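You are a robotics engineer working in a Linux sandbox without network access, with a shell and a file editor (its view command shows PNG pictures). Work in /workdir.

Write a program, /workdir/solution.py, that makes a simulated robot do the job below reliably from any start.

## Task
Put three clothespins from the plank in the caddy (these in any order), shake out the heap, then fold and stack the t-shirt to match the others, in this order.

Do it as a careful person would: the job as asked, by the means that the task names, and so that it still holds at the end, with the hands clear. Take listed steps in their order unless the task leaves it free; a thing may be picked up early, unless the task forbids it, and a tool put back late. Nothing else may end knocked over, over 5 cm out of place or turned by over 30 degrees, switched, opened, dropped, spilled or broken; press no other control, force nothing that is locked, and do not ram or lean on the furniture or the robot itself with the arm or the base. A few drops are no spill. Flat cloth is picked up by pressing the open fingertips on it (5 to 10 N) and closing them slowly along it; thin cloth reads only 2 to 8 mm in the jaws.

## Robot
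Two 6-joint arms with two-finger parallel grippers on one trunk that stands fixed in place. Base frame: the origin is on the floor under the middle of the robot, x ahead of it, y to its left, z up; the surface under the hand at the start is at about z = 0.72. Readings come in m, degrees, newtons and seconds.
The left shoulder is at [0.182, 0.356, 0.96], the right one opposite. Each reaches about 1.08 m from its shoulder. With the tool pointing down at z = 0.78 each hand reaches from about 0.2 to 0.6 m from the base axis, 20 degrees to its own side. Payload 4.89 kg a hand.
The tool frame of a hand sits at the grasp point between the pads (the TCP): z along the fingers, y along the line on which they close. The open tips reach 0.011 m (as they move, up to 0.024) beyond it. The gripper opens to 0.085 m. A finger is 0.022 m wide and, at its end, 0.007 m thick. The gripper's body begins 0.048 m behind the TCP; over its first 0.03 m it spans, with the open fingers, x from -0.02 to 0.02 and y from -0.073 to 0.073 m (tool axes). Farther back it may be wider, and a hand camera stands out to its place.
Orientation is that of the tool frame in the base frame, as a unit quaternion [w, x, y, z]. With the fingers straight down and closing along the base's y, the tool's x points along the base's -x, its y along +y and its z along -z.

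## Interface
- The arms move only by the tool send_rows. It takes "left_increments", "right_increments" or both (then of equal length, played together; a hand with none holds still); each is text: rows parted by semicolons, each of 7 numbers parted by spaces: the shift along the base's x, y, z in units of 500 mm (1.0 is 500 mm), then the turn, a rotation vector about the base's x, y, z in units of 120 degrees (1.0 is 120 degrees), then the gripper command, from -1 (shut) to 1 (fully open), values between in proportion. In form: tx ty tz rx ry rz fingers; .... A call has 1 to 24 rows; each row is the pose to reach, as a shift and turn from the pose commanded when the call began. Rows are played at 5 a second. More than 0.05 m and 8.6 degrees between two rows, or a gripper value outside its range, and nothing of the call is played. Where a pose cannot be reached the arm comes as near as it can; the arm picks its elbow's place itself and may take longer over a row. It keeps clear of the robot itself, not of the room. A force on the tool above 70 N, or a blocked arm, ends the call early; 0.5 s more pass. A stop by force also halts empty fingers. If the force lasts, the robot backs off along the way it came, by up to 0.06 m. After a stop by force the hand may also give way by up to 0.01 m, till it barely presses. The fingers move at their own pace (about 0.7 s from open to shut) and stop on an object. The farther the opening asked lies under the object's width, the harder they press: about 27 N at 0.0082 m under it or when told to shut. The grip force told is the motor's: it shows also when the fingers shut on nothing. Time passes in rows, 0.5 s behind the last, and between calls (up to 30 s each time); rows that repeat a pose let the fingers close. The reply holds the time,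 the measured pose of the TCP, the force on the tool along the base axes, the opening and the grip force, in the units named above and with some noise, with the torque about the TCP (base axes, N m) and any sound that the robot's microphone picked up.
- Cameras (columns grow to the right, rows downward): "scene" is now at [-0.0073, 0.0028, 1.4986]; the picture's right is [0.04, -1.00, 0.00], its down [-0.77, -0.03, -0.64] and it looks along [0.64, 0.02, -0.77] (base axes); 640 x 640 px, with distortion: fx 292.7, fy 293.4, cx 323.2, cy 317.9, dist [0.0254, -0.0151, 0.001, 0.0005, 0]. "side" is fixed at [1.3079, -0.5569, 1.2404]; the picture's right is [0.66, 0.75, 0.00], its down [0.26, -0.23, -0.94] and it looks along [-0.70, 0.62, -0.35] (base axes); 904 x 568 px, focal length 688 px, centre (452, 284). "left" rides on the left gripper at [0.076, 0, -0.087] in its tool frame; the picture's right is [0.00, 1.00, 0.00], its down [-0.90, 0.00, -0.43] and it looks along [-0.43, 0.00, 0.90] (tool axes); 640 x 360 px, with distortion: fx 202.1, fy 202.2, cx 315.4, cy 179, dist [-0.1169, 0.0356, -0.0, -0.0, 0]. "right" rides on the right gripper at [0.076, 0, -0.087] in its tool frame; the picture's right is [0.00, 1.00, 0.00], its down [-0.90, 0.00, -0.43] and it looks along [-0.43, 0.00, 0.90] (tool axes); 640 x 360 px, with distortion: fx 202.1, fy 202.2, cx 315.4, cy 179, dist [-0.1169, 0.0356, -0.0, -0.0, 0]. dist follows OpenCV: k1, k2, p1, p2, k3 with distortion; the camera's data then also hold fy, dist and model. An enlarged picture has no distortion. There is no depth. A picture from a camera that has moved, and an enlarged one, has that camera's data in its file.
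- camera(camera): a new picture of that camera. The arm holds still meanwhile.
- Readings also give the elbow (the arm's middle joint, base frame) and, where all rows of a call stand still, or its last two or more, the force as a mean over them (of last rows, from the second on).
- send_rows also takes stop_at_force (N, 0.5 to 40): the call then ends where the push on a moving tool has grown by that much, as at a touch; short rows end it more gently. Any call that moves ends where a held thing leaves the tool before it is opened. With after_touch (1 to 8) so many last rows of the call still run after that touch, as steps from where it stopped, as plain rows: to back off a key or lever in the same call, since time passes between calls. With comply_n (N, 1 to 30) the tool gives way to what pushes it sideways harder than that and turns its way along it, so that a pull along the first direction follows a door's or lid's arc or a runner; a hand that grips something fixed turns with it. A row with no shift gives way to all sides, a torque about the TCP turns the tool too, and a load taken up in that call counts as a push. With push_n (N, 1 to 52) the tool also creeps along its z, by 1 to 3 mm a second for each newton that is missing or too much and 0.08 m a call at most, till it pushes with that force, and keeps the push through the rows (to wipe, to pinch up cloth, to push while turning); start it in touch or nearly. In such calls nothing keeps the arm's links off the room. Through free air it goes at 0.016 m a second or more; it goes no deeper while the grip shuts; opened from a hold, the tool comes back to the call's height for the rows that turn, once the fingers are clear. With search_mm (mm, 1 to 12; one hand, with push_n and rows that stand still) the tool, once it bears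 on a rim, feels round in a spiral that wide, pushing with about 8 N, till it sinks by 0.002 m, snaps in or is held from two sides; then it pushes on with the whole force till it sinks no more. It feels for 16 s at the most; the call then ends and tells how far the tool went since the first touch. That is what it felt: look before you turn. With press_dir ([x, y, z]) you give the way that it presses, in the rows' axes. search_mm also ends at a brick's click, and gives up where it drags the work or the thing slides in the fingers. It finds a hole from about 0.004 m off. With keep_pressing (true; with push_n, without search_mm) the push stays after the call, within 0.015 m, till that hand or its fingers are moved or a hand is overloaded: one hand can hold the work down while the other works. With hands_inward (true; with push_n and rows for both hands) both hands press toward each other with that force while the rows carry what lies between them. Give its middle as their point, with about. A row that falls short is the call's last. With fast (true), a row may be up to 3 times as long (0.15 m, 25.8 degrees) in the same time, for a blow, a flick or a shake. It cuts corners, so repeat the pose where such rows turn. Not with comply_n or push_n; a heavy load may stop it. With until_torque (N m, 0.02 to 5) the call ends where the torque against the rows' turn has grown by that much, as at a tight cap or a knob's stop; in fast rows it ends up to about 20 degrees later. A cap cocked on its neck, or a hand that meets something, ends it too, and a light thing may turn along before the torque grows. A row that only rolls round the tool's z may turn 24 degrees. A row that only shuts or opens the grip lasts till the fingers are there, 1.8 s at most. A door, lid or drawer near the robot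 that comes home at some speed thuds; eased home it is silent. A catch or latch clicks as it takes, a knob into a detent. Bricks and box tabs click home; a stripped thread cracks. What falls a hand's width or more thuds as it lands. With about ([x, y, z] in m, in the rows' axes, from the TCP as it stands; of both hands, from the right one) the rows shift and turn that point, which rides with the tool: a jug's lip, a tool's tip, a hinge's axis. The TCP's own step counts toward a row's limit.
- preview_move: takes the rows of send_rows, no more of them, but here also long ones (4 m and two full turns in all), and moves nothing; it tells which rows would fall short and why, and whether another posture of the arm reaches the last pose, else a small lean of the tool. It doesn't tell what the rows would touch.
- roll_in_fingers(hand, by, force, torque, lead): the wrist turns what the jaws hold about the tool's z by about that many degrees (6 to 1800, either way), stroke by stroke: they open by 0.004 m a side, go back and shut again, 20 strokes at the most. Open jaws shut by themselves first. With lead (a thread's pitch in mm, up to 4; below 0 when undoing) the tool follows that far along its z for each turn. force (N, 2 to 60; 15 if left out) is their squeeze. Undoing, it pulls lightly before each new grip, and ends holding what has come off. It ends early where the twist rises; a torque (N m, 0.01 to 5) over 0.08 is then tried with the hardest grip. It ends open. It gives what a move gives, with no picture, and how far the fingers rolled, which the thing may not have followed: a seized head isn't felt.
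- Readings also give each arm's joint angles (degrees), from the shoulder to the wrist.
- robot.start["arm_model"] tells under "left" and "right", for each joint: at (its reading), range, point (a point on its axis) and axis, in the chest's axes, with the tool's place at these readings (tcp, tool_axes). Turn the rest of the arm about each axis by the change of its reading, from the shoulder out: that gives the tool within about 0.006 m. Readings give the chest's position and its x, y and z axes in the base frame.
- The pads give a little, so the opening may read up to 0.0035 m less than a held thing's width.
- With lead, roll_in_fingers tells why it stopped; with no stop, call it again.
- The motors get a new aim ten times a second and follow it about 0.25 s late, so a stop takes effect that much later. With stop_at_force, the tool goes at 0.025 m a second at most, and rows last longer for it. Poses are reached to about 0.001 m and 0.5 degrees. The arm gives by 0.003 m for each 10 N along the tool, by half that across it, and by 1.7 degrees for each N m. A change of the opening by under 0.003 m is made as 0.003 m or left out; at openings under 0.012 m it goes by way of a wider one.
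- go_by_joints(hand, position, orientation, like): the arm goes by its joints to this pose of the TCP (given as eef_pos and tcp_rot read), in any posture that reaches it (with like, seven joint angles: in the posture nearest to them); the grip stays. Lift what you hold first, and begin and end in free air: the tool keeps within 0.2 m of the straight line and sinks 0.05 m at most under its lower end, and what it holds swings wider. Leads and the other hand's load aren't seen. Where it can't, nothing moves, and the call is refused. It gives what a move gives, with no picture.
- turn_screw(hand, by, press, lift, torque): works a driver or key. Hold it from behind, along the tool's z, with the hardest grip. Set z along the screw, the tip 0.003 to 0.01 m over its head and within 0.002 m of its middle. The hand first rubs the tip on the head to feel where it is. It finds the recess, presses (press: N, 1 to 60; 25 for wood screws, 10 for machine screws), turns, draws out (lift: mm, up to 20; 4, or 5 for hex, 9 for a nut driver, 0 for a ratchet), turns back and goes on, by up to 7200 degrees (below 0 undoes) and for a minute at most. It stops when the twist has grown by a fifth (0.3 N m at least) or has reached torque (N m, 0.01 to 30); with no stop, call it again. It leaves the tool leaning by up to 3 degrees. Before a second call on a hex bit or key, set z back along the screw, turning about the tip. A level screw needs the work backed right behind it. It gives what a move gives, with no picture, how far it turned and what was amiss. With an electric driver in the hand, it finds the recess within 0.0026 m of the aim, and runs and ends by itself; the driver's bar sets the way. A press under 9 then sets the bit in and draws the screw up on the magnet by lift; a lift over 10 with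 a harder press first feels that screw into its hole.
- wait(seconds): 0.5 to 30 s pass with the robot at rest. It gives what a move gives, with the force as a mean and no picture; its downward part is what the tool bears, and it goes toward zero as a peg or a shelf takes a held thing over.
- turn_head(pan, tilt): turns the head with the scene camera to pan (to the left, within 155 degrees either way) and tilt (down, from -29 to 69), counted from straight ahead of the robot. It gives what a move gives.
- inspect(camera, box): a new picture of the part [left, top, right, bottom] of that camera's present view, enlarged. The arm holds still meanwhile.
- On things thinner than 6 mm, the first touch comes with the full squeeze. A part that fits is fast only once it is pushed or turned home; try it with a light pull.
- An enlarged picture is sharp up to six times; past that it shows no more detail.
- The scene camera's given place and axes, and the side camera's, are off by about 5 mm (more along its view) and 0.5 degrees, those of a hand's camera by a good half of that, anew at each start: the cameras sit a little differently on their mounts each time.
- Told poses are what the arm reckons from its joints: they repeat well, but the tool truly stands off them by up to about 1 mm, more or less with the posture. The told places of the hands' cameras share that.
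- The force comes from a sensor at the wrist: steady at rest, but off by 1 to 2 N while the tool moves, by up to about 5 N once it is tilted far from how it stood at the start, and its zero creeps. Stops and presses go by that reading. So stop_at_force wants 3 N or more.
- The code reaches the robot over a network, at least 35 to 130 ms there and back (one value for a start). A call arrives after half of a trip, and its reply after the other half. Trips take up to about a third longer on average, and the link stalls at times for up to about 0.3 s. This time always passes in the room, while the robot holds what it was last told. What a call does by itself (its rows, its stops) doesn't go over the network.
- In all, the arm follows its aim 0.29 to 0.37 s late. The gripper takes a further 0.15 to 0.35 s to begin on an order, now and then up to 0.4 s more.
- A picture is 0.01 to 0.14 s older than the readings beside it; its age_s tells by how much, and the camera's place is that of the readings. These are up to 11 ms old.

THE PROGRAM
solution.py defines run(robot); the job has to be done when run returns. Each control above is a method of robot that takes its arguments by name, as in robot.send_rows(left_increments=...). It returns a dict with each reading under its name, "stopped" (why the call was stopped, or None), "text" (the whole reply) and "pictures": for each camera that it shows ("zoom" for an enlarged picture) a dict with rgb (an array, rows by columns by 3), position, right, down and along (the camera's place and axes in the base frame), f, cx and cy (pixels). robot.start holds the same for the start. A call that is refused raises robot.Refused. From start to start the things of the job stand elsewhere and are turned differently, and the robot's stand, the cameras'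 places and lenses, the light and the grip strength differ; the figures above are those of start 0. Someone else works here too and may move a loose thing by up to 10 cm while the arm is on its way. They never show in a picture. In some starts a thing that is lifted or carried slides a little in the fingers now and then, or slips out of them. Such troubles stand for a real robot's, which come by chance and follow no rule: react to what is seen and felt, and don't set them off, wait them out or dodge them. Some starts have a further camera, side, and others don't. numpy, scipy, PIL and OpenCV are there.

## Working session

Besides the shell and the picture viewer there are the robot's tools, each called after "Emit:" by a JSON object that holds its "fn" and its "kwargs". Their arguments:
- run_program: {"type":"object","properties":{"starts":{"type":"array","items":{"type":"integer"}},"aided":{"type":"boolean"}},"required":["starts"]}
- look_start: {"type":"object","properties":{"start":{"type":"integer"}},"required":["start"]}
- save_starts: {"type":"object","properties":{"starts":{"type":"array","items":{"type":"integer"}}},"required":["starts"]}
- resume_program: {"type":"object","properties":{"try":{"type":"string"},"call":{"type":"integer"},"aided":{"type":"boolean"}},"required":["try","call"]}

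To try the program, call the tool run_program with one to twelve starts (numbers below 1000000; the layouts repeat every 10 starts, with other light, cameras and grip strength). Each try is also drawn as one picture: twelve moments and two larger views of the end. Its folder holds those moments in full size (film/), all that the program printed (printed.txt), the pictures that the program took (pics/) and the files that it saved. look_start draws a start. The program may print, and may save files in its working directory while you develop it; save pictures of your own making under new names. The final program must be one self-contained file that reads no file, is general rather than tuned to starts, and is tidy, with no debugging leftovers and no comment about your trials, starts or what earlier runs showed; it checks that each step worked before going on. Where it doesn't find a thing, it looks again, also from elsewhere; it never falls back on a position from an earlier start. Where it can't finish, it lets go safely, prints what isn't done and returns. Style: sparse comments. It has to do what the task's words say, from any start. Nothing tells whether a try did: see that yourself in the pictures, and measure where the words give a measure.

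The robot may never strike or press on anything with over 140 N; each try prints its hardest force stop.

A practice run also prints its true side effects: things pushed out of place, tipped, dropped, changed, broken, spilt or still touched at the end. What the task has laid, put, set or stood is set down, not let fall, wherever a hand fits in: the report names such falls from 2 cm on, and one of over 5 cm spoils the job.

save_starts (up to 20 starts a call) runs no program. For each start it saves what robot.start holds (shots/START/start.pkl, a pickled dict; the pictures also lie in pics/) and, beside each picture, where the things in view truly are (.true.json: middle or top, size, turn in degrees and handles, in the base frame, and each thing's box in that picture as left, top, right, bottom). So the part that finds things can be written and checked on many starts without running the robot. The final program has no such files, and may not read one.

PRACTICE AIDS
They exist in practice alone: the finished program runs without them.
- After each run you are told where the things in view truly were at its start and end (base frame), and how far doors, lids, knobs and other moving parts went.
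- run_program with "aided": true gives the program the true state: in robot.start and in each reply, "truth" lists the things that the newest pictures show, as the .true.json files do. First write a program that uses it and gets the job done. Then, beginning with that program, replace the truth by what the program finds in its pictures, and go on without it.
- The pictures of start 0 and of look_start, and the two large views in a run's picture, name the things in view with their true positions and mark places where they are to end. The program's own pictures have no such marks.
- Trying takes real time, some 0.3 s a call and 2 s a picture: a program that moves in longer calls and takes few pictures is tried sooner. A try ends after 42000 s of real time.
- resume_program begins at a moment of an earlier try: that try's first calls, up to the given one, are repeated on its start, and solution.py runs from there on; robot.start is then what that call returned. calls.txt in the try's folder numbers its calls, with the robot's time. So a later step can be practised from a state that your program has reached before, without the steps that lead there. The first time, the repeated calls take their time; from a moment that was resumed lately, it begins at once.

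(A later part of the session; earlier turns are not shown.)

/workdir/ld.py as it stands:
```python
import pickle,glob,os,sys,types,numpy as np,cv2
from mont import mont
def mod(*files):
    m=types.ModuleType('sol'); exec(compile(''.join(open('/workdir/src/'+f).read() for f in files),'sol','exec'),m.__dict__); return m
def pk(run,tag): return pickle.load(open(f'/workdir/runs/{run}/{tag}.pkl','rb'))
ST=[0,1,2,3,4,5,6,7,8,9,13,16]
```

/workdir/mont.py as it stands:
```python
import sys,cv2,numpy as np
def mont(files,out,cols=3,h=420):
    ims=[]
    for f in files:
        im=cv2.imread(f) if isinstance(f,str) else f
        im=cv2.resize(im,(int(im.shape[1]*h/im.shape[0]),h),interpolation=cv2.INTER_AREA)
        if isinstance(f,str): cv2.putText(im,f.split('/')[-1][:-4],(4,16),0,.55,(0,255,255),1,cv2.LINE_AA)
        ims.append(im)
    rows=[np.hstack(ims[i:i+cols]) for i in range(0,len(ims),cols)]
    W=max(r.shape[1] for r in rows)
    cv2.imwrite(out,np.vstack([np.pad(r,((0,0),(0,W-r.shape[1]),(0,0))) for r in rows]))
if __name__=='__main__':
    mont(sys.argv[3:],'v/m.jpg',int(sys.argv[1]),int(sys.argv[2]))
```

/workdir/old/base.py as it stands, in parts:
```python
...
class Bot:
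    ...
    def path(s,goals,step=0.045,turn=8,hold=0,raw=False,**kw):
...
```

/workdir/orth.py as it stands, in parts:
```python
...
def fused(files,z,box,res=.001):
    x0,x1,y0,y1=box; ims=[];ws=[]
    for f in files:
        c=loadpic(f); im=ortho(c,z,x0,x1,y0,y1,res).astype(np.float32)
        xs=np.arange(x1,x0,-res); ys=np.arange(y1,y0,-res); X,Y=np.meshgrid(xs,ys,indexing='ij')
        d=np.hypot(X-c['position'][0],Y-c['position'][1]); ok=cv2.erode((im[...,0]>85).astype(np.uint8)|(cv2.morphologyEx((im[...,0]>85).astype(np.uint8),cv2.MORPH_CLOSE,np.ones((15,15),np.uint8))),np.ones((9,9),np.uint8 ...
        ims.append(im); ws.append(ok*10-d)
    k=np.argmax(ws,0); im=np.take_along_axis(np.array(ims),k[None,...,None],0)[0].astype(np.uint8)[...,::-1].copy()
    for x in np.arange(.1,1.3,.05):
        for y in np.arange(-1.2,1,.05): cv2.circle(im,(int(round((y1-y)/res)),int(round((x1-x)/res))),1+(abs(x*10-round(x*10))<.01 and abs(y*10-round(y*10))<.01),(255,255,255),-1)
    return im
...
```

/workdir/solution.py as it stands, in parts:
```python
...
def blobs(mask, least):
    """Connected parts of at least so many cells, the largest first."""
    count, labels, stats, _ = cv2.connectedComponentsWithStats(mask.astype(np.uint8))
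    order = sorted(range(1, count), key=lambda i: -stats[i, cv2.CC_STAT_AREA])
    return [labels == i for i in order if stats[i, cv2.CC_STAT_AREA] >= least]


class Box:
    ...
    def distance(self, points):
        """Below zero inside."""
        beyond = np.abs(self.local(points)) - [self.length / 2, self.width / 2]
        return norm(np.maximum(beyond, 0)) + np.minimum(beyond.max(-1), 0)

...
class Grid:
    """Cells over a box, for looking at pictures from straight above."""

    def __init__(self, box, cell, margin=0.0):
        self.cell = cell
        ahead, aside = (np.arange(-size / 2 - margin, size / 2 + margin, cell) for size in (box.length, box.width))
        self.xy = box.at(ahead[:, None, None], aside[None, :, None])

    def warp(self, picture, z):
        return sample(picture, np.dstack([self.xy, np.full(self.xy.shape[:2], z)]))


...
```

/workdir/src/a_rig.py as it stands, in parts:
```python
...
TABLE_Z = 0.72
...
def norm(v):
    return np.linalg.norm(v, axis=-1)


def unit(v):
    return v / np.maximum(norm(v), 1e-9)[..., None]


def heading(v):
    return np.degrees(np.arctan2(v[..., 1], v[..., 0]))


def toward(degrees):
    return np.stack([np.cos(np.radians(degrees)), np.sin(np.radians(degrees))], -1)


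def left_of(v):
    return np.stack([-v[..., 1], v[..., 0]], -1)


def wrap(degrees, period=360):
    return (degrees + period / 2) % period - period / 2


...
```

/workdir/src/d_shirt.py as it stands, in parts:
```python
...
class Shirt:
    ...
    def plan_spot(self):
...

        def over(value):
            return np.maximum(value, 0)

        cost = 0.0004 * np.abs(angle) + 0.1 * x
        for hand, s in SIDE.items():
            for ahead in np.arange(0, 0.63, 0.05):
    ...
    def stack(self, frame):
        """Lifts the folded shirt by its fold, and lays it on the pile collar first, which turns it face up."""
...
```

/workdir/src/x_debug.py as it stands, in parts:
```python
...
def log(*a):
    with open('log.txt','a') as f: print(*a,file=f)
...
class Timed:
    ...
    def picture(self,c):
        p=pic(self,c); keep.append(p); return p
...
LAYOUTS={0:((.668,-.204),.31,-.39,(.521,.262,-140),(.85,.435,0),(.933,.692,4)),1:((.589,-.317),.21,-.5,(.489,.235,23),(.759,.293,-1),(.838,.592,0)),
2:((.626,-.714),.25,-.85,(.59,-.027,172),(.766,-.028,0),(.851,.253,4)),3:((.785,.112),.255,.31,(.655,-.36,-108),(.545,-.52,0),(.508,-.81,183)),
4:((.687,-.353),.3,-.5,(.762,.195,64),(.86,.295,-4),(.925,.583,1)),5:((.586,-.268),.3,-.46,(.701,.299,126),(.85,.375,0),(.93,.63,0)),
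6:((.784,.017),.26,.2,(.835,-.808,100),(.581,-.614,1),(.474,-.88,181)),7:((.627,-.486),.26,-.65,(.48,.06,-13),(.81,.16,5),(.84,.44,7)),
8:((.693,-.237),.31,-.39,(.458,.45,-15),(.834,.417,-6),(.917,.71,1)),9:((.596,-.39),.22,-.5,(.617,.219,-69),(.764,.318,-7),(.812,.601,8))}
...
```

```bash
cd /workdir; mkdir -p old/src1; cp src/* old/src1/; rm src/z_exp*.py src/d_shirt.py src/e_fold.py
cat > src/b_see.py <<'E'
def project(picture, points):
    offset = points - np.array(picture['position'])
    depth = np.maximum(offset @ np.array(picture['along']), 1e-3)
    x, y = offset @ np.array(picture['right']) / depth, offset @ np.array(picture['down']) / depth
    if picture.get('dist') is not None:
        k1, k2, p1, p2, k3 = picture['dist']
        r2 = np.minimum(x * x + y * y, 6)
        scale = 1 + r2 * (k1 + r2 * (k2 + r2 * k3))
        x, y = x * scale + 2 * p1 * x * y + p2 * (r2 + 2 * x * x), y * scale + p1 * (r2 + 2 * y * y) + 2 * p2 * x * y
    return np.stack([picture['f'] * x + picture['cx'], picture.get('fy', picture['f']) * y + picture['cy']], -1)


def at_height(xy, z):
    return np.concatenate([xy, np.broadcast_to(z, xy.shape[:-1])[..., None]], -1)


def ratio(colours, a, b):
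    return np.log((colours[..., a] + 4) / (colours[..., b] + 4))


def disc(size):
    return cv2.getStructuringElement(cv2.MORPH_ELLIPSE, (size | 1, size | 1))


def morph(mask, operation, size):
    return cv2.morphologyEx(mask.astype(np.uint8), operation, disc(int(size))) > 0


def blobs(mask, least):
    """Connected parts of at least so many cells, the largest first."""
    count, labels, stats, _ = cv2.connectedComponentsWithStats(mask.astype(np.uint8))
    order = sorted(range(1, count), key=lambda i: -stats[i, cv2.CC_STAT_AREA])
    return [labels == i for i in order if stats[i, cv2.CC_STAT_AREA] >= least]


class Box:
    """A rectangle on the table, or an array of them."""

    def __init__(self, centre, yaw, length=0.0, width=0.0):
        self.centre, self.yaw, self.length, self.width = np.array(centre, float), yaw, length, width
        self.along = toward(yaw)
        self.across = left_of(self.along)

    def local(self, points):
        offset = points - self.centre
        return np.stack([(offset * self.along).sum(-1), (offset * self.across).sum(-1)], -1)

    def at(self, ahead, aside=0.0):
        return self.centre + ahead * self.along + aside * self.across

    def distance(self, points):
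        """Below zero inside."""
        beyond = np.abs(self.local(points)) - [self.length / 2, self.width / 2]
        return norm(over(beyond)) + np.minimum(beyond.max(-1), 0)

    def rim(self, count=2):
        """Points round the outline, so many to a side."""
        steps = np.linspace(-1, 1, count)
        return np.array([self.at(a * self.length / 2, b * self.width / 2)
                         for a in steps for b in steps if max(abs(a), abs(b)) == 1])


class Grid:
    """Cells over a box, for looking at pictures from straight above."""

    def __init__(self, box, cell, margin=0.0):
        self.cell, self.yaw = cell, box.yaw
        ahead, aside = (np.arange(-size / 2 - margin, size / 2 + margin, cell) for size in (box.length, box.width))
        self.xy = box.at(ahead[:, None, None], aside[None, :, None])

    def warp(self, picture, z):
        """The picture's colours on the cells at this height; black outside it."""
        pixels = np.clip(project(picture, at_height(self.xy, z)), -9, 9999).astype(np.float32)
        return cv2.remap(picture['rgb'], pixels[..., 0], pixels[..., 1], cv2.INTER_LINEAR).astype(np.float32)

    def match(self, layers, yaws, bias=0.0):
        """Best place and yaw for (image, template) layers, and its score."""
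        best = (-np.inf, None)
        for yaw in yaws:
            response = bias
            for image, template in layers:
                size = len(template)
                turn = cv2.getRotationMatrix2D((size // 2, size // 2), float(yaw - self.yaw), 1)
                kernel = cv2.warpAffine(template, turn, (size, size))
                response = response + cv2.filter2D(image.astype(np.float32), -1, kernel, borderType=cv2.BORDER_CONSTANT)
            cell = np.unravel_index(response.argmax(), response.shape)
            if response[cell] > best[0]:
                best = (response[cell], Box(self.xy[cell], float(yaw)))
        return best[1], best[0]


def mirrored(half):
    return np.array(half + [(ahead, -aside) for ahead, aside in half[::-1]])


def rectangle(length, width):
    return mirrored([(-length / 2, width / 2), (length / 2, width / 2)])


def inward(polygon, points):
    """How far points lie inside a polygon; below zero outside."""
    sides, offsets = np.roll(polygon, -1, 0) - polygon, points[..., None, :] - polygon
    share = np.clip((offsets * sides).sum(-1) / np.maximum((sides ** 2).sum(-1), 1e-12), 0, 1)
    winding = wrap(np.roll(heading(offsets), 1, -1) - heading(offsets)).sum(-1)
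    return norm(offsets - share[..., None] * sides).min(-1) * np.where(np.abs(winding) > 180, 1, -1)


def square_cells(radius, cell):
    steps = np.arange(-int(radius / cell), int(radius / cell) + 1) * cell
    return np.stack(np.meshgrid(steps, steps, indexing='ij'), -1)


def contrast(inside, outside):
    return (inside / inside.sum() - outside / outside.sum()).astype(np.float32)


def edge_template(polygon, cell, band):
    """Weighs a band inside the polygon's edge against one outside it."""
    depth = inward(polygon, square_cells(norm(polygon).max() + band + cell, cell))
    weight = np.clip(depth / cell, -1, 1) * over(1 - np.abs(depth) / band)
    return contrast(over(weight), over(-weight))


def find_shape(feature, polygon, area, yaws, band=0.03, cell=0.002):
    """Fits a polygon to where feature(grid) is high, with its middle in the area; gives its frame and score."""
    radius, step = norm(polygon).max() + band, yaws[1] - yaws[0]
    for size in (band / 4, cell):
        grid = Grid(area, size, radius)
        found, score = grid.match([(feature(grid), edge_template(polygon, size, band))], yaws, -9.0 * (area.distance(grid.xy) > size))
        area, yaws = Box(found.centre, 0.0, band, band), found.yaw + step * np.linspace(-0.75, 0.75, 13)
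    found.length, found.width = np.ptp(polygon, axis=0)
    return found, score


def redness(colours):
    """1 on the shirts' cloth, 0 on wood, a half where nothing is seen."""
    red, lit = ratio(colours, 0, 1), colours[..., 0] > 45
    wood = min(np.percentile(red[lit], 25), 0.3) if lit.any() else 0
    return np.where(lit, np.clip((red - wood - 0.19) / 0.2, 0, 1), 0.5)


def blueness(colours):
    return np.clip((ratio(colours, 2, 0) - 0.1) / 0.25, 0, 1)


def yellowness(colours):
    """High on the plank's wood, low on the table's, a half on anything else."""
    yellow = ratio(colours, 1, 2)
    wood = (redness(colours) < 0.4) & (blueness(colours) == 0)
    table = np.median(yellow[wood]) if wood.any() else 0
    return np.where(wood, np.clip((yellow - table) / 0.15, 0, 1), 0.5)


def straight_edges(colours):
    """Strength of the edges that run with the grid."""
    seen = morph(colours.sum(-1) > 0, cv2.MORPH_ERODE, 7)
    shade = np.log(colours + 10)
    slopes = [cv2.blur(np.gradient(shade, axis=axis) * seen[..., None], size) for axis, size in ((0, (21, 1)), (1, (1, 21)))]
    return sum(np.minimum(norm(slope), 0.12) for slope in slopes) / 0.12


E
cat > src/c_scene.py <<'E'
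TABLE = rectangle(0.83, 1.29)
PLANK, PLANK_Z = rectangle(0.32, 0.15), TABLE_Z + 0.014
CADDY, CADDY_Z = rectangle(0.135, 0.135), TABLE_Z + 0.045
PILE, PILE_Z = mirrored([(-0.166, 0.0), (-0.17, 0.05), (-0.186, 0.08), (-0.16, 0.105), (-0.148, 0.143), (0.186, 0.143)]), 0.773


def seen_in(pictures, feature, z):
    return lambda grid: np.mean([feature(grid.warp(picture, z)) for picture in pictures], 0)


def find_table(pictures):
    line = np.float32(np.abs(inward(TABLE, square_cells(0.78, 0.006))) < 0.005)
    grid = Grid(Box((0.68, 0), 0.0, 1.3, 2.6), 0.006)
    table, score = grid.match([(seen_in(pictures, straight_edges, TABLE_Z)(grid), line / line.sum())], np.arange(-6, 6.1, 1))
    return Box(table.centre, table.yaw, *np.ptp(TABLE, axis=0)), score


def find_pile(pictures, area, yaws=np.arange(-180, 180, 6.0), z=PILE_Z):
    return find_shape(seen_in(pictures, redness, z), PILE, area, yaws)


def find_plank(pictures, area):
    return find_shape(seen_in(pictures, yellowness, PLANK_Z), PLANK, area, np.arange(-90, 90, 6.0))


def find_caddy(pictures, area):
    return find_shape(seen_in(pictures, blueness, CADDY_Z), CADDY, area, np.arange(0, 90, 8.0), 0.02, 0.0015)


E
cat >> src/a_rig.py <<'E'
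E
python3 - <<'E'
import re
s=open('/workdir/src/a_rig.py').read()
s=s.replace('''def unit(v):''','''def over(value):
    return np.maximum(value, 0)


def unit(v):''')
open('/workdir/src/a_rig.py','w').write(s)
E
cat > /tmp/t1.py <<'E'
import sys,time; sys.path.insert(0,'/workdir')
from ld import *
M=mod('a_rig.py','b_see.py','c_scene.py','x_debug.py')
for k in ST:
    P=[pk('013_start%d'%k,t)[0] for t in ('high_l','high_r','high_s')]
    h,n,e,c,p,q=M.LAYOUTS[k%10]; t0=time.time()
    T,s=M.find_table(P); o='%2d table %s y%.0f s%.2f'%(k,T.centre-[n+.415,e-np.sign(e)*.645],T.yaw,s)
    for name,f,tr,per in (('pile',M.find_pile,q,360),('plank',M.find_plank,p,180),('caddy',M.find_caddy,c,90)):
        B,s=f(P,T); o+=' | %s %s %.0f s%.2f'%(name,B.centre-tr[:2],M.wrap(B.yaw-tr[2],per),s)
    print(o,'%.1fs'%(time.time()-t0))
    pic=pk('013_start%d'%k,'pile')[0]; B,s=M.find_pile([pic],M.Box(q[:2],0.,.1,.1)); B2,s2=M.find_pile([pic],M.Box(q[:2],0.,.1,.1),B.yaw+180+np.array([-6,0,6.]))
    C,s3=M.find_caddy([pk('013_start%d'%k,'caddy')[0]],M.Box(c[:2],0.,.3,.3))
    print('      close pile',B.centre-q[:2],'%.1f s%.2f flipped %.2f'%(M.wrap(B.yaw-q[2]),s,s2),'caddy',C.centre-c[:2],'%.0f s%.2f'%(M.wrap(C.yaw-c[2],90),s3))
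E
python3 /tmp/t1.py
```

```text
 0 table [ 0.001 -0.001] y0 s0.90 | pile [-0.028 -0.005] -1 s0.57 | plank [-0.005 -0.014] 0 s0.61 | caddy [-0.014 -0.004] -1 s0.62 1.0s
      close pile [-0.016  0.001] -1.8 s0.50 flipped 0.47 caddy [-0.003 -0.001] 0 s0.82
 1 table [-0.001 -0.005] y0 s0.68 | pile [-0.025 -0.023] -2 s0.55 | plank [-0.006 -0.011] -0 s0.56 | caddy [-0.006 -0.009] -1 s0.63 0.9s
      close pile [-0.018 -0.002] -2.2 s0.56 flipped 0.56 caddy [-0.     0.002] 0 s0.80
 2 table [0.007 0.003] y0 s0.69 | pile [-0.031  0.001] -2 s0.45 | plank [-0.01  0.  ] -1 s0.42 | caddy [-0.006 -0.001] 0 s0.63 1.1s
      close pile [-0.015 -0.001] -1.8 s0.58 flipped 0.57 caddy [ 0.    -0.004] -1 s0.85
 3 table [ 0.182 -0.005] y0 s0.71 | pile [-0.03  0.03] 177 s0.28 | plank [-0.007  0.009] -3 s0.37 | caddy [-0.008  0.007] -2 s0.52 0.8s
      close pile [0.003 0.001] -1.5 s0.61 flipped 0.59 caddy [-0.003  0.   ] -1 s0.84
 4 table [0.005 0.001] y0 s0.95 | pile [-0.033 -0.009] -1 s0.57 | plank [-0.013 -0.003] 0 s0.50 | caddy [-0.005  0.004] -2 s0.60 0.8s
      close pile [-0.024 -0.007] -1.0 s0.48 flipped 0.44 caddy [-0.003 -0.001] -1 s0.85
 5 table [ 0.011 -0.003] y0 s0.89 | pile [-0.026 -0.019] -5 s0.57 | plank [-0.01  -0.005] -2 s0.49 | caddy [-0.003 -0.007] 0 s0.61 0.8s
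      close pile [-0.018 -0.002] -3.8 s0.48 flipped 0.45 caddy [0. 0.] -2 s0.73
 6 table [0.183 0.369] y0 s0.67 | pile [0.327 0.811] 78 s0.22 | plank [-0.001  0.004] -1 s0.58 | caddy [-0.024  0.075] 0 s0.24 0.8s
      close pile [-0.022 -0.003] 178.2 s0.58 flipped 0.59 caddy [-0.003 -0.004] 0 s0.81
 7 table [-0.003 -0.005] y0 s0.75 | pile [-0.024 -0.015] -3 s0.48 | plank [-0.002 -0.011] -1 s0.51 | caddy [-0.011 -0.003] 0 s0.55 0.9s
      close pile [-0.015  0.002] -3.2 s0.59 flipped 0.58 caddy [0. 0.] 0 s0.82
 8 table [ 0.007 -0.013] y0 s0.92 | pile [-0.024 -0.022] -1 s0.56 | plank [-0.009 -0.006] 0 s0.60 | caddy [-0.004 -0.003] 0 s0.65 0.8s
      close pile [-0.016 -0.005] -1.8 s0.47 flipped 0.43 caddy [-0.003  0.   ] 0 s0.76
 9 table [-0.011 -0.005] y0 s0.72 | pile [-0.025 -0.024] -2 s0.50 | plank [-0.006 -0.011] 0 s0.48 | caddy [-0.001 -0.006] -1 s0.58 0.8s
      close pile [-0.015 -0.003] -1.2 s0.57 flipped 0.57 caddy [0.002 0.002] -3 s0.76
13 table [0.182 0.541] y1 s0.67 | pile [0.325 0.873] 113 s0.21 | plank [0.094 0.075] 77 s0.28 | caddy [-0.005  0.01 ] 0 s0.58 0.9s
      close pile [0.003 0.005] -0.8 s0.61 flipped 0.60 caddy [-0.003  0.002] 0 s0.83
16 table [0.153 0.357] y0 s0.70 | pile [0.316 0.803] 74 s0.19 | plank [-0.007  0.003] -0 s0.54 | caddy [-0.025  0.063] 0 s0.30 0.9s
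      close pile [0.006 0.003] -1.0 s0.49 flipped 0.46 caddy [-0.003 -0.006] 0 s0.73
```

```bash
cd /workdir; cat > /tmp/o.py <<'E'
import sys; sys.path.insert(0,'/workdir')
from ld import *
M=mod('a_rig.py','b_see.py','c_scene.py','x_debug.py')
ims=[]
for k in (1,3,5,6,7,9):
    q=M.LAYOUTS[k][5]; pic,tr=pk('013_start%d'%k,'pile')
    g=M.Grid(M.Box(q[:2],float(q[2]),.46,.36),.001); im=g.warp(pic,.773).astype(np.uint8)[...,::-1].copy()
    cv2.polylines(im,[np.round((M.PILE+[.23,.18])/.001).astype(np.int32)[:,::-1].copy()],True,(255,0,0),1)
    for a in range(30,460,50): cv2.line(im,(175,a),(185,a),(0,0,0),1)
    ims.append(im)
mont(ims,'v/m.jpg',3,460)
E
python3 /tmp/o.py
```

```text
(no output)
```

View /workdir/v/m.jpg

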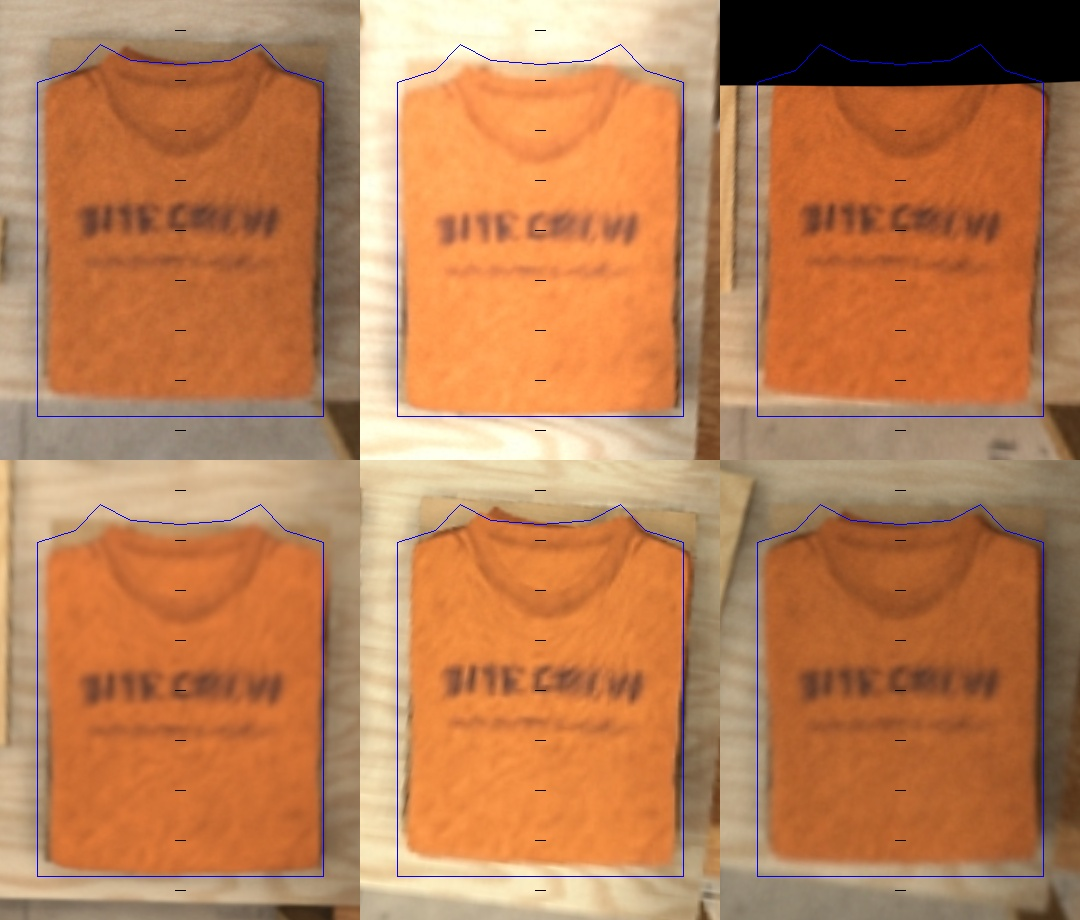

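```bash
cd /workdir; python3 - <<'E'
s=open('src/c_scene.py').read()
s=s.replace("mirrored([(-0.166, 0.0), (-0.17, 0.05), (-0.186, 0.08), (-0.16, 0.105), (-0.148, 0.143), (0.186, 0.143)]), 0.773","mirrored([(-0.166, 0.04), (-0.178, 0.07), (-0.158, 0.095), (-0.146, 0.139), (0.176, 0.137)]), TABLE_Z + 0.053")
s=s.replace("z=PILE_Z):","z=PILE_Z - 0.012):")
s=s.replace("np.mean([feature","np.median([feature")
open('src/c_scene.py','w').write(s)
E
python3 /tmp/t1.py
```

```text
 0 table [ 0.001 -0.001] y0 s0.96 | pile [-0.017  0.002] -2 s0.61 | plank [-0.005 -0.014] 0 s0.66 | caddy [-0.008 -0.001] 0 s0.80 0.8s
      close pile [0.002 0.004] -0.2 s0.66 flipped 0.60 caddy [-0.003 -0.001] 0 s0.82
 1 table [ 0.239 -0.011] y0 s0.67 | pile [-0.014 -0.018] -3 s0.66 | plank [-0.006 -0.011] -0 s0.67 | caddy [-0.006 -0.009] -1 s0.94 0.8s
      close pile [-0.003  0.002] 0.0 s0.91 flipped 0.78 caddy [-0.     0.002] 0 s0.80
 2 table [ 0.127 -0.003] y-1 s0.64 | pile [-0.018  0.002] -1 s0.80 | plank [-0.009  0.001] 0 s0.50 | caddy [-0.005 -0.005] -4 s0.75 0.8s
      close pile [-0.003  0.004] -0.2 s0.89 flipped 0.77 caddy [ 0.    -0.004] -1 s0.85
 3 table [ 0.182 -0.005] y0 s0.70 | pile [-0.011  0.024] -2 s0.52 | plank [-0.007  0.011] -2 s0.50 | caddy [-0.005  0.009] 0 s0.65 0.8s
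      close pile [-0.007 -0.003] 0.0 s0.86 flipped 0.76 caddy [-0.003  0.   ] -1 s0.84
 4 table [0.005 0.001] y0 s0.97 | pile [-0.02  -0.002] -1 s0.69 | plank [-0.011 -0.003] 0 s0.53 | caddy [-0.007  0.004] -2 s0.67 0.8s
      close pile [-0.005  0.001] -0.2 s0.76 flipped 0.69 caddy [-0.003 -0.001] -1 s0.85
 5 table [ 0.011 -0.003] y0 s0.90 | pile [-0.015 -0.009] -2 s0.63 | plank [-0.01  -0.007] -2 s0.53 | caddy [-0.013 -0.015] -4 s0.64 0.8s
      close pile [0.    0.004] -3.0 s0.72 flipped 0.64 caddy [0. 0.] -2 s0.73
 6 table [0.189 0.369] y0 s0.68 | pile [0.327 0.819] 78 s0.29 | plank [-0.003  0.004] -1 s0.70 | caddy [-0.024  0.075] -2 s0.26 0.8s
      close pile [-0.005 -0.005] -0.2 s0.90 flipped 0.80 caddy [-0.003 -0.004] 0 s0.81
 7 table [0.231 0.001] y1 s0.71 | pile [-0.01  -0.003] -2 s0.70 | plank [-0.002 -0.012] -0 s0.60 | caddy [-0.002 -0.005] 2 s0.69 0.8s
      close pile [-0.001  0.006] -2.5 s0.89 flipped 0.77 caddy [0. 0.] 0 s0.82
 8 table [ 0.007 -0.013] y0 s0.97 | pile [-0.015 -0.011] 0 s0.70 | plank [-0.007 -0.006] 0 s0.63 | caddy [-0.001 -0.004] 0 s0.64 0.9s
      close pile [0.002 0.002] -1.0 s0.68 flipped 0.61 caddy [-0.003  0.   ] 0 s0.76
 9 table [-0.005 -0.005] y0 s0.67 | pile [-0.012 -0.015] -1 s0.65 | plank [-0.007 -0.011] -0 s0.57 | caddy [-0.001 -0.006] -1 s0.79 0.9s
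      close pile [-0.001  0.004] 0.2 s0.91 flipped 0.78 caddy [0.002 0.002] -3 s0.76
13 table [0.188 0.337] y1 s0.66 | pile [0.315 0.854] 96 s0.26 | plank [-0.003  0.005] -1 s0.65 | caddy [-0.006  0.01 ] -2 s0.68 0.8s
      close pile [-0.005  0.002] 0.8 s0.89 flipped 0.79 caddy [-0.003  0.002] 0 s0.83
16 table [0.153 0.357] y0 s0.71 | pile [0.357 0.831] 162 s0.28 | plank [-0.007  0.003] -0 s0.66 | caddy [-0.028  0.063] 2 s0.31 0.8s
      close pile [-0.007 -0.005] 0.5 s0.87 flipped 0.79 caddy [-0.003 -0.006] 0 s0.73
```

```bash
cd /workdir; python3 - <<'E'
s=open('src/b_see.py').read()
i=s.index('def straight_edges')
s=s[:i]+'''def tableness(colours):
    """High where it looks as in the grid's middle, or is a shirt or the caddy; a half where nothing is seen."""
    seen = morph(colours.sum(-1) > 0, cv2.MORPH_ERODE, 3)
    smooth = cv2.medianBlur(colours, 3)
    looks = np.dstack([np.log(smooth[..., 0] + 10) / 0.6, ratio(smooth, 0, 2) / 0.25])
    rows, columns = seen.shape
    middle = np.s_[rows // 3:2 * rows // 3, columns // 3:2 * columns // 3]
    wood = np.median(looks[middle][seen[middle]], 0) if seen[middle].any() else 0
    things = np.maximum(redness(colours) > 0.9, blueness(colours))
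    return np.where(seen, np.maximum(over(1 - norm(looks - wood)), 0.7 * things), 0.4)


'''
open('src/b_see.py','w').write(s)
s=open('src/c_scene.py').read()
i=s.index('def find_table'); j=s.index('def find_pile')
s=s[:i]+'''def find_table(pictures):
    return find_shape(seen_in(pictures, tableness, TABLE_Z), TABLE, Box((0.68, 0), 0.0, 0.4, 1.2), np.arange(-8, 9, 2.0), 0.05, 0.004)


'''+s[j:]
open('src/c_scene.py','w').write(s)
E
python3 /tmp/t1.py | grep table
```

```text
 0 table [ 0.003 -0.007] y0 s0.43 | pile [-0.017  0.001] -2 s0.61 | plank [-0.005 -0.013] 0 s0.66 | caddy [-0.008 -0.001] 0 s0.80 1.1s
 1 table [ 0.061 -0.014] y0 s0.20 | pile [-0.014 -0.017] -3 s0.66 | plank [-0.006 -0.01 ] -0 s0.66 | caddy [-0.006 -0.009] -1 s0.93 1.1s
 2 table [ 0.017 -0.014] y-1 s0.23 | pile [-0.019  0.001] -0 s0.80 | plank [-0.009  0.001] 0 s0.49 | caddy [-0.005 -0.005] -4 s0.75 1.1s
 3 table [0.004 0.333] y2 s0.22 | pile [0.312 0.855] 94 s0.27 | plank [-0.007  0.011] -2 s0.50 | caddy [-0.005  0.009] 0 s0.65 1.1s
 4 table [ 0.009 -0.005] y0 s0.41 | pile [-0.021 -0.003] -1 s0.69 | plank [-0.012 -0.002] 0 s0.53 | caddy [-0.007  0.005] -2 s0.67 1.0s
 5 table [ 0.013 -0.004] y0 s0.39 | pile [-0.016 -0.009] -2 s0.63 | plank [-0.011 -0.006] -2 s0.53 | caddy [-0.013 -0.014] -4 s0.64 1.1s
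 6 table [0.003 0.001] y-0 s0.36 | pile [-0.007 -0.007] 0 s0.33 | plank [-0.003  0.002] -1 s0.70 | caddy [-0.018  0.029] 0 s0.64 1.1s
 7 table [ 0.011 -0.01 ] y0 s0.23 | pile [-0.01  -0.003] -2 s0.70 | plank [-0.001 -0.012] -0 s0.61 | caddy [-0.01  -0.002] 0 s0.71 1.1s
 8 table [ 0.007 -0.015] y0 s0.35 | pile [-0.015 -0.011] 0 s0.70 | plank [-0.007 -0.007] 0 s0.63 | caddy [-0.001 -0.004] 0 s0.64 1.1s
 9 table [ 0.052 -0.01 ] y0 s0.22 | pile [-0.014 -0.016] -1 s0.65 | plank [-0.007 -0.012] 0 s0.57 | caddy [-0.001 -0.006] -1 s0.79 1.1s
13 table [0.012 0.324] y0 s0.28 | pile [0.316 0.855] 97 s0.26 | plank [-0.002  0.005] 0 s0.65 | caddy [-0.008  0.003] 0 s0.68 1.1s
16 table [-0.014  0.001] y0 s0.27 | pile [-0.003  0.007] -1 s0.39 | plank [-0.007  0.003] -0 s0.66 | caddy [-0.019  0.016] 1 s0.79 1.1s
```

```bash
cd /workdir; cat > /tmp/o.py <<'E'
import sys; sys.path.insert(0,'/workdir')
from ld import *
M=mod('a_rig.py','b_see.py','c_scene.py','x_debug.py')
g=M.Grid(M.Box((0.68, 0), 0.0, 0.4, 1.2),.0125,.82)
ims=[]
for k in (1,3,13,9):
    P=[pk('013_start%d'%k,t)[0] for t in ('high_l','high_r','high_s')]
    for p in P:
        c=g.warp(p,.72); f=M.tableness(c)
        ims+= [c.astype(np.uint8)[::-1,::-1,::-1].copy(), cv2.cvtColor((f*255).astype(np.uint8)[::-1,::-1].copy(),cv2.COLOR_GRAY2BGR)]
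mont(ims,'v/m.jpg',6,190)
E
python3 /tmp/o.py
```

```text
(no output)
```

View /workdir/v/m.jpg

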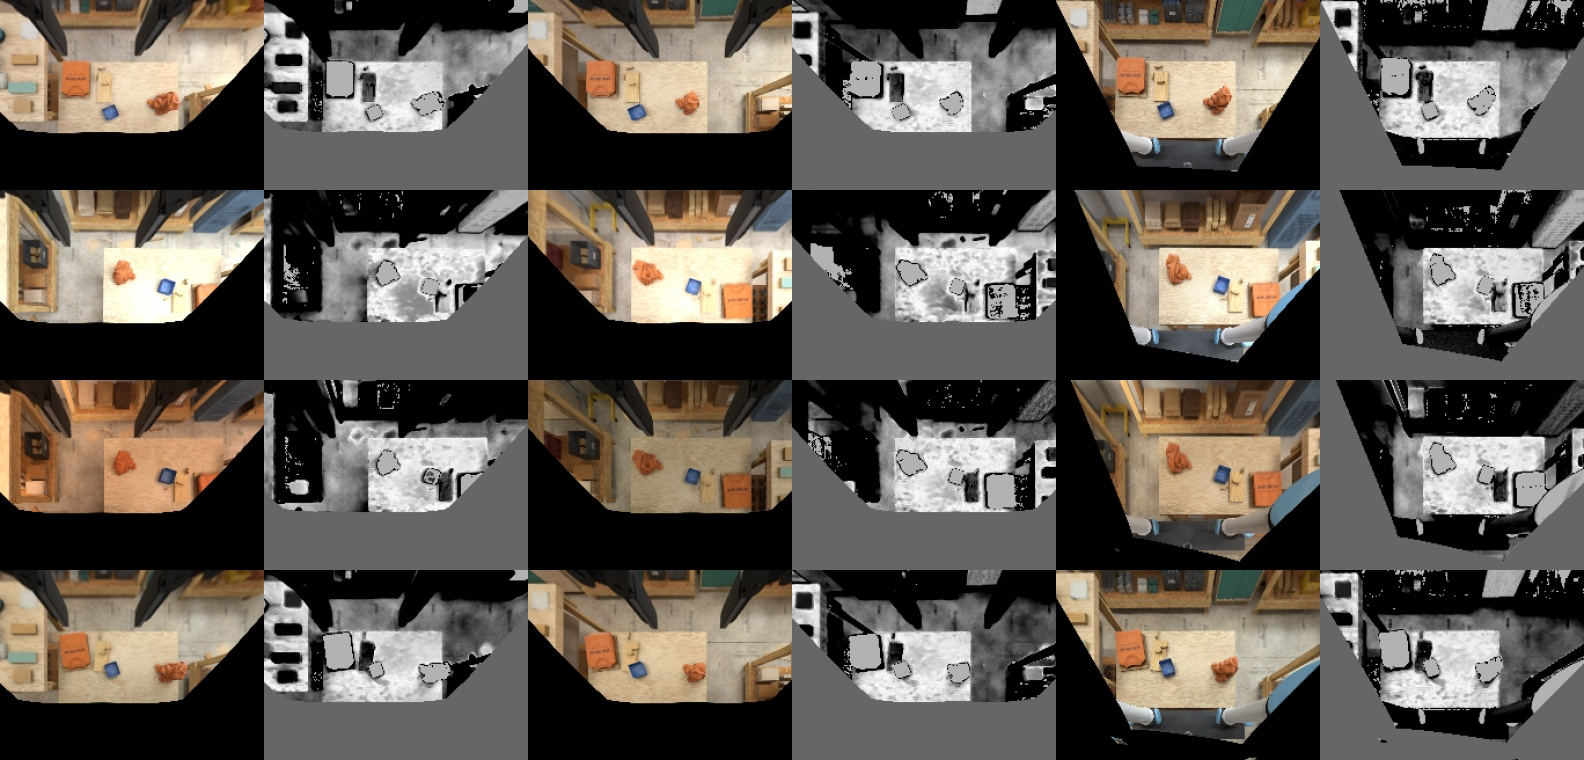

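```bash
cd /workdir; python3 - <<'E'
s=open('src/b_see.py').read()
s=s.replace("wood = min(np.percentile(red[lit], 25), 0.3) if lit.any() else 0","wood = np.percentile(red[lit], 20) if lit.any() else 0")
i=s.index('def tableness')
s=s[:i]+'''def tableness(colours):
    """High where it looks as in the grid's middle, or is a shirt; not a number where nothing is seen."""
    seen = morph(colours.sum(-1) > 0, cv2.MORPH_ERODE, 3)
    smooth = cv2.medianBlur(colours, 3)
    looks = np.dstack([np.log(smooth[..., 0] + 10) / 0.6, ratio(smooth, 0, 2) / 0.25])
    rows, columns = seen.shape
    middle = np.s_[rows // 3:2 * rows // 3, columns // 3:2 * columns // 3]
    wood = np.median(looks[middle][seen[middle]], 0) if seen[middle].any() else 0
    shirts = morph(morph(redness(colours) > 0.6, cv2.MORPH_OPEN, rows // 30), cv2.MORPH_DILATE, rows // 40)
    return np.where(seen, np.maximum(over(1 - norm(looks - wood)), 0.6 * shirts), np.nan)


'''
open('src/b_see.py','w').write(s)
s=open('src/c_scene.py').read()
i=s.index('def find_table'); j=s.index('def find_pile')
s=s[:i]+'''def find_table(pictures):
    def feature(grid):
        views = np.array([tableness(grid.warp(picture, TABLE_Z)) for picture in pictures])
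        return np.nansum(views, 0) / np.maximum(np.isfinite(views).sum(0), 1)

    return find_shape(feature, TABLE, Box((0.68, 0), 0.0, 0.4, 1.2), np.arange(-8, 9, 2.0), 0.08, 0.005)


'''+s[j:]
open('src/c_scene.py','w').write(s)
E
python3 /tmp/t1.py | grep table
```

```text
 0 table [ 0.001 -0.009] y0 s0.44 | pile [-0.017  0.002] -2 s0.59 | plank [-0.005 -0.015] 0 s0.66 | caddy [-0.008 -0.001] 0 s0.80 1.5s
 1 table [ 0.011 -0.009] y-1 s0.44 | pile [-0.015 -0.017] -3 s0.64 | plank [-0.007 -0.011] -0 s0.67 | caddy [-0.006 -0.01 ] -1 s0.93 1.1s
 2 table [ 0.006 -0.009] y0 s0.40 | pile [-0.018  0.002] -1 s0.80 | plank [-0.009 -0.   ] 0 s0.49 | caddy [-0.005 -0.005] -4 s0.75 1.0s
 3 table [ 0.001 -0.004] y0 s0.34 | pile [-0.01   0.023] -2 s0.52 | plank [-0.006  0.012] -1 s0.50 | caddy [-0.006  0.008] -1 s0.65 1.0s
 4 table [ 0.011 -0.004] y0 s0.39 | pile [-0.02  -0.004] -1 s0.67 | plank [-0.013 -0.002] 0 s0.53 | caddy [-0.006  0.004] -2 s0.67 1.0s
 5 table [ 0.011 -0.004] y-0 s0.44 | pile [-0.015 -0.008] -2 s0.61 | plank [-0.011 -0.006] -2 s0.53 | caddy [-0.012 -0.014] -4 s0.64 1.0s
 6 table [0.006 0.001] y0 s0.53 | pile [-0.008 -0.009] 0 s0.33 | plank [-0.002  0.003] -1 s0.70 | caddy [-0.017  0.029] 0 s0.64 1.0s
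 7 table [ 0.001 -0.014] y0 s0.36 | pile [-0.011 -0.002] -2 s0.69 | plank [-0.002 -0.012] -0 s0.60 | caddy [-0.01  -0.002] 0 s0.71 1.0s
 8 table [ 0.006 -0.014] y0 s0.36 | pile [-0.014 -0.01 ] 0 s0.70 | plank [-0.006 -0.007] 0 s0.63 | caddy [-0.    -0.004] 0 s0.64 1.0s
 9 table [ 0.001 -0.009] y0 s0.44 | pile [-0.012 -0.015] -1 s0.63 | plank [-0.007 -0.011] -0 s0.57 | caddy [-0.001 -0.006] -1 s0.79 1.0s
13 table [ 0.001 -0.009] y0 s0.44 | pile [-0.005  0.012] -1 s0.64 | plank [-0.002  0.005] 0 s0.65 | caddy [-0.007  0.003] 0 s0.68 0.9s
16 table [-0.014  0.001] y0 s0.49 | pile [-0.003  0.007] -1 s0.40 | plank [-0.007  0.003] -0 s0.66 | caddy [-0.019  0.016] 1 s0.79 0.9s
```

```bash
cd /workdir; cat >> src/c_scene.py <<'E'
def pin_templates(cell, side=(0.0, 0.0)):
    """A pin lying flat and one on its edge: dark in its gaps, round it and on the side that the camera sees."""
    cells = square_cells(0.06, cell)
    top = inward(PIN, cells)
    flank = np.max([inward(PIN, cells - share * np.array(side)) for share in (0.5, 1)], 0) > 0
    ahead, aside = cells[..., 0], np.abs(cells[..., 1])
    gaps = (aside < 0.2 * (-0.01 - ahead)) | (aside + 0.7 * np.abs(ahead - 0.023) < 0.003)
    shadow = np.where(top < 0, np.maximum(flank, 0.6 * over(1 + top / 0.006)), 0)
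    weight = (top > -0.014) * (1 + (top > 0))
    templates = []
    for dark in (np.maximum(shadow, gaps & (top > 0)), shadow):
        centred = weight * (dark - np.average(dark, weights=weight))
        templates.append(np.float32(centred / over(centred).sum()))
    return templates


def darkness(colours, cell):
    grey = cv2.GaussianBlur(colours[..., :2].mean(-1), (0, 0), 0.5)
    around = cv2.medianBlur(grey.astype(np.uint8), int(0.05 / cell) | 1) + 1.0
    return np.clip(1 - grey / around, -0.05, 0.35)


E
sed -i 's/^CADDY, CADDY_Z/PIN, PIN_HEIGHT = rectangle(0.08, 0.018), 0.016\nCADDY, CADDY_Z/' src/c_scene.py
cat > /tmp/t2.py <<'E'
import sys,time; sys.path.insert(0,'/workdir')
from ld import *
M=mod('a_rig.py','b_see.py','c_scene.py','x_debug.py'); globals().update({k:v for k,v in vars(M).items() if k[0]!='_'})
ims=[]
def clear_of(S,grid,colours,z):
    things=morph((redness(colours)>0.6)|(blueness(colours)>0.5)|(colours.sum(-1)<45),cv2.MORPH_OPEN,0.02/grid.cell)
    return ~morph(things,cv2.MORPH_DILATE,0.03/grid.cell)&(S.table.distance(grid.xy)<-0.004)
for k in ST:
    S=lambda:0; R='013_start%d'%k
    P=[pk(R,t)[0] for t in ('high_l','high_r','high_s')]; S.table,_=find_table(P); Z=[pk(R,t)[0] for t in ('midz0','midz1')]; S.plank,_=find_plank(P,S.table)
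    S.plank,sc=find_plank([pk(R,t)[0] for t in ('mid0','mid1')],Box(S.plank.centre,0.,.06,.06))
    pins={}
    for t in ('high_s','midz0','midz1'):
        for q in pk(R,t)[1]:
            if q['name']=='clothespin': pins[tuple(q['centre'])]=q
    g=Grid(Box(S.plank.centre,0.,.85,.56),.002); D=[];W=[]
    for p in Z:
        c=g.warp(p,.742); ok=clear_of(S,g,c,0); D.append(darkness(c,g.cell)*ok); W.append(ok)
    D=np.sum(D,0)/np.maximum(np.sum(W,0),1); d=S.plank.distance(g.xy); D[(d>-.003)&(d<.006)]*=.3
    ims.append(cv2.cvtColor(np.clip(255-D*700,0,255).astype(np.uint8)[::-1,::-1].copy(),cv2.COLOR_GRAY2BGR))
    T=pin_templates(.002); bias=np.zeros(D.shape); o='%2d plank %s %.2f'%(k,S.plank.centre-LAYOUTS[k%10][4][:2],sc); t0=time.time()
    for i in range(4):
        B,s=max((g.match([(D,t)],np.arange(0,360 if j==0 else 180,10.),bias) for j,t in enumerate(T)),key=lambda r:r[1])
        bias[Box(B.centre,B.yaw,.08,.018).distance(g.xy)<.012]=-9
        q=min(pins.values(),key=lambda q:norm(B.centre-q['centre'][:2])); e=Box(q['centre'][:2],q['yaw']).local(B.centre)
        o+=' | %.3f '%s+('%s %3.0f'%((e*1000).round(),wrap(B.yaw-q['yaw'],180)) if norm(e)<.03 else 'FALSE %s'%B.centre.round(2))
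    print(o,'%.1fs'%(time.time()-t0))
mont(ims,'v/m.jpg',6,400)
E
python3 /tmp/t2.py
```

```text
 0 plank [ 0.004 -0.017] 0.78 | 0.173 [-1.  1.]  -3 | 0.155 [ 0. -3.]  -4 | 0.146 FALSE [0.46 0.68] | 0.141 FALSE [0.73 0.54] 1.3s
 1 plank [ 0.    -0.002] 0.71 | 0.190 [0. 1.]   1 | 0.154 FALSE [1.04 0.53] | 0.149 [-2. 16.]   4 | 0.144 FALSE [0.81 0.38] 1.2s
 2 plank [-0.    -0.002] 0.59 | 0.201 [1. 1.]   2 | 0.160 [-4. -1.]  -6 | 0.146 FALSE [0.37 0.23] | 0.145 FALSE [ 0.9  -0.04] 1.2s
 3 plank [0.002 0.005] 0.62 | 0.170 [-1.  5.]   1 | 0.150 [ 1. -4.]  -5 | 0.143 FALSE [ 0.71 -0.65] | 0.135 FALSE [ 0.66 -0.57] 1.2s
 4 plank [ 0.004 -0.004] 0.59 | 0.197 [-8. -1.]   2 | 0.190 [-2. -1.]   4 | 0.184 [-5. -5.]  -1 | 0.164 FALSE [0.47 0.53] 1.2s
 5 plank [0.002 0.002] 0.62 | 0.221 [-1. -3.]   1 | 0.181 [ 1. -1.]  -4 | 0.159 FALSE [0.5  0.59] | 0.158 FALSE [0.47 0.62] 1.2s
 6 plank [-0.004  0.001] 0.77 | 0.185 [-6. -0.]   2 | 0.182 [-4. -2.]  -4 | 0.139 FALSE [ 0.38 -0.39] | 0.134 FALSE [ 0.37 -0.41] 1.2s
 7 plank [ 0.011 -0.009] 0.68 | 0.172 [-3.  0.]   5 | 0.171 FALSE [0.41 0.42] | 0.156 [-3. -3.]  -3 | 0.155 FALSE [0.42 0.39] 1.2s
 8 plank [0.001 0.002] 0.65 | 0.166 FALSE [0.46 0.68] | 0.164 [ 1. -0.]   5 | 0.161 [-0. -5.]  -3 | 0.160 FALSE [0.47 0.65] 1.2s
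 9 plank [-0.003  0.002] 0.63 | 0.165 [1. 2.]  -3 | 0.164 [-13.  -2.]  -3 | 0.161 FALSE [0.67 0.57] | 0.152 [-5.  1.]   4 1.2s
13 plank [0.003 0.005] 0.74 | 0.165 [0. 6.]   1 | 0.149 FALSE [ 0.71 -0.65] | 0.144 [ 1. -6.]  -5 | 0.139 FALSE [ 0.65 -0.63] 1.2s
16 plank [-0.001  0.005] 0.74 | 0.210 [-4. -0.]  -1 | 0.170 [-8. -1.]   2 | 0.156 [-8. -3.]  -4 | 0.140 FALSE [ 0.65 -0.87] 1.3s
```

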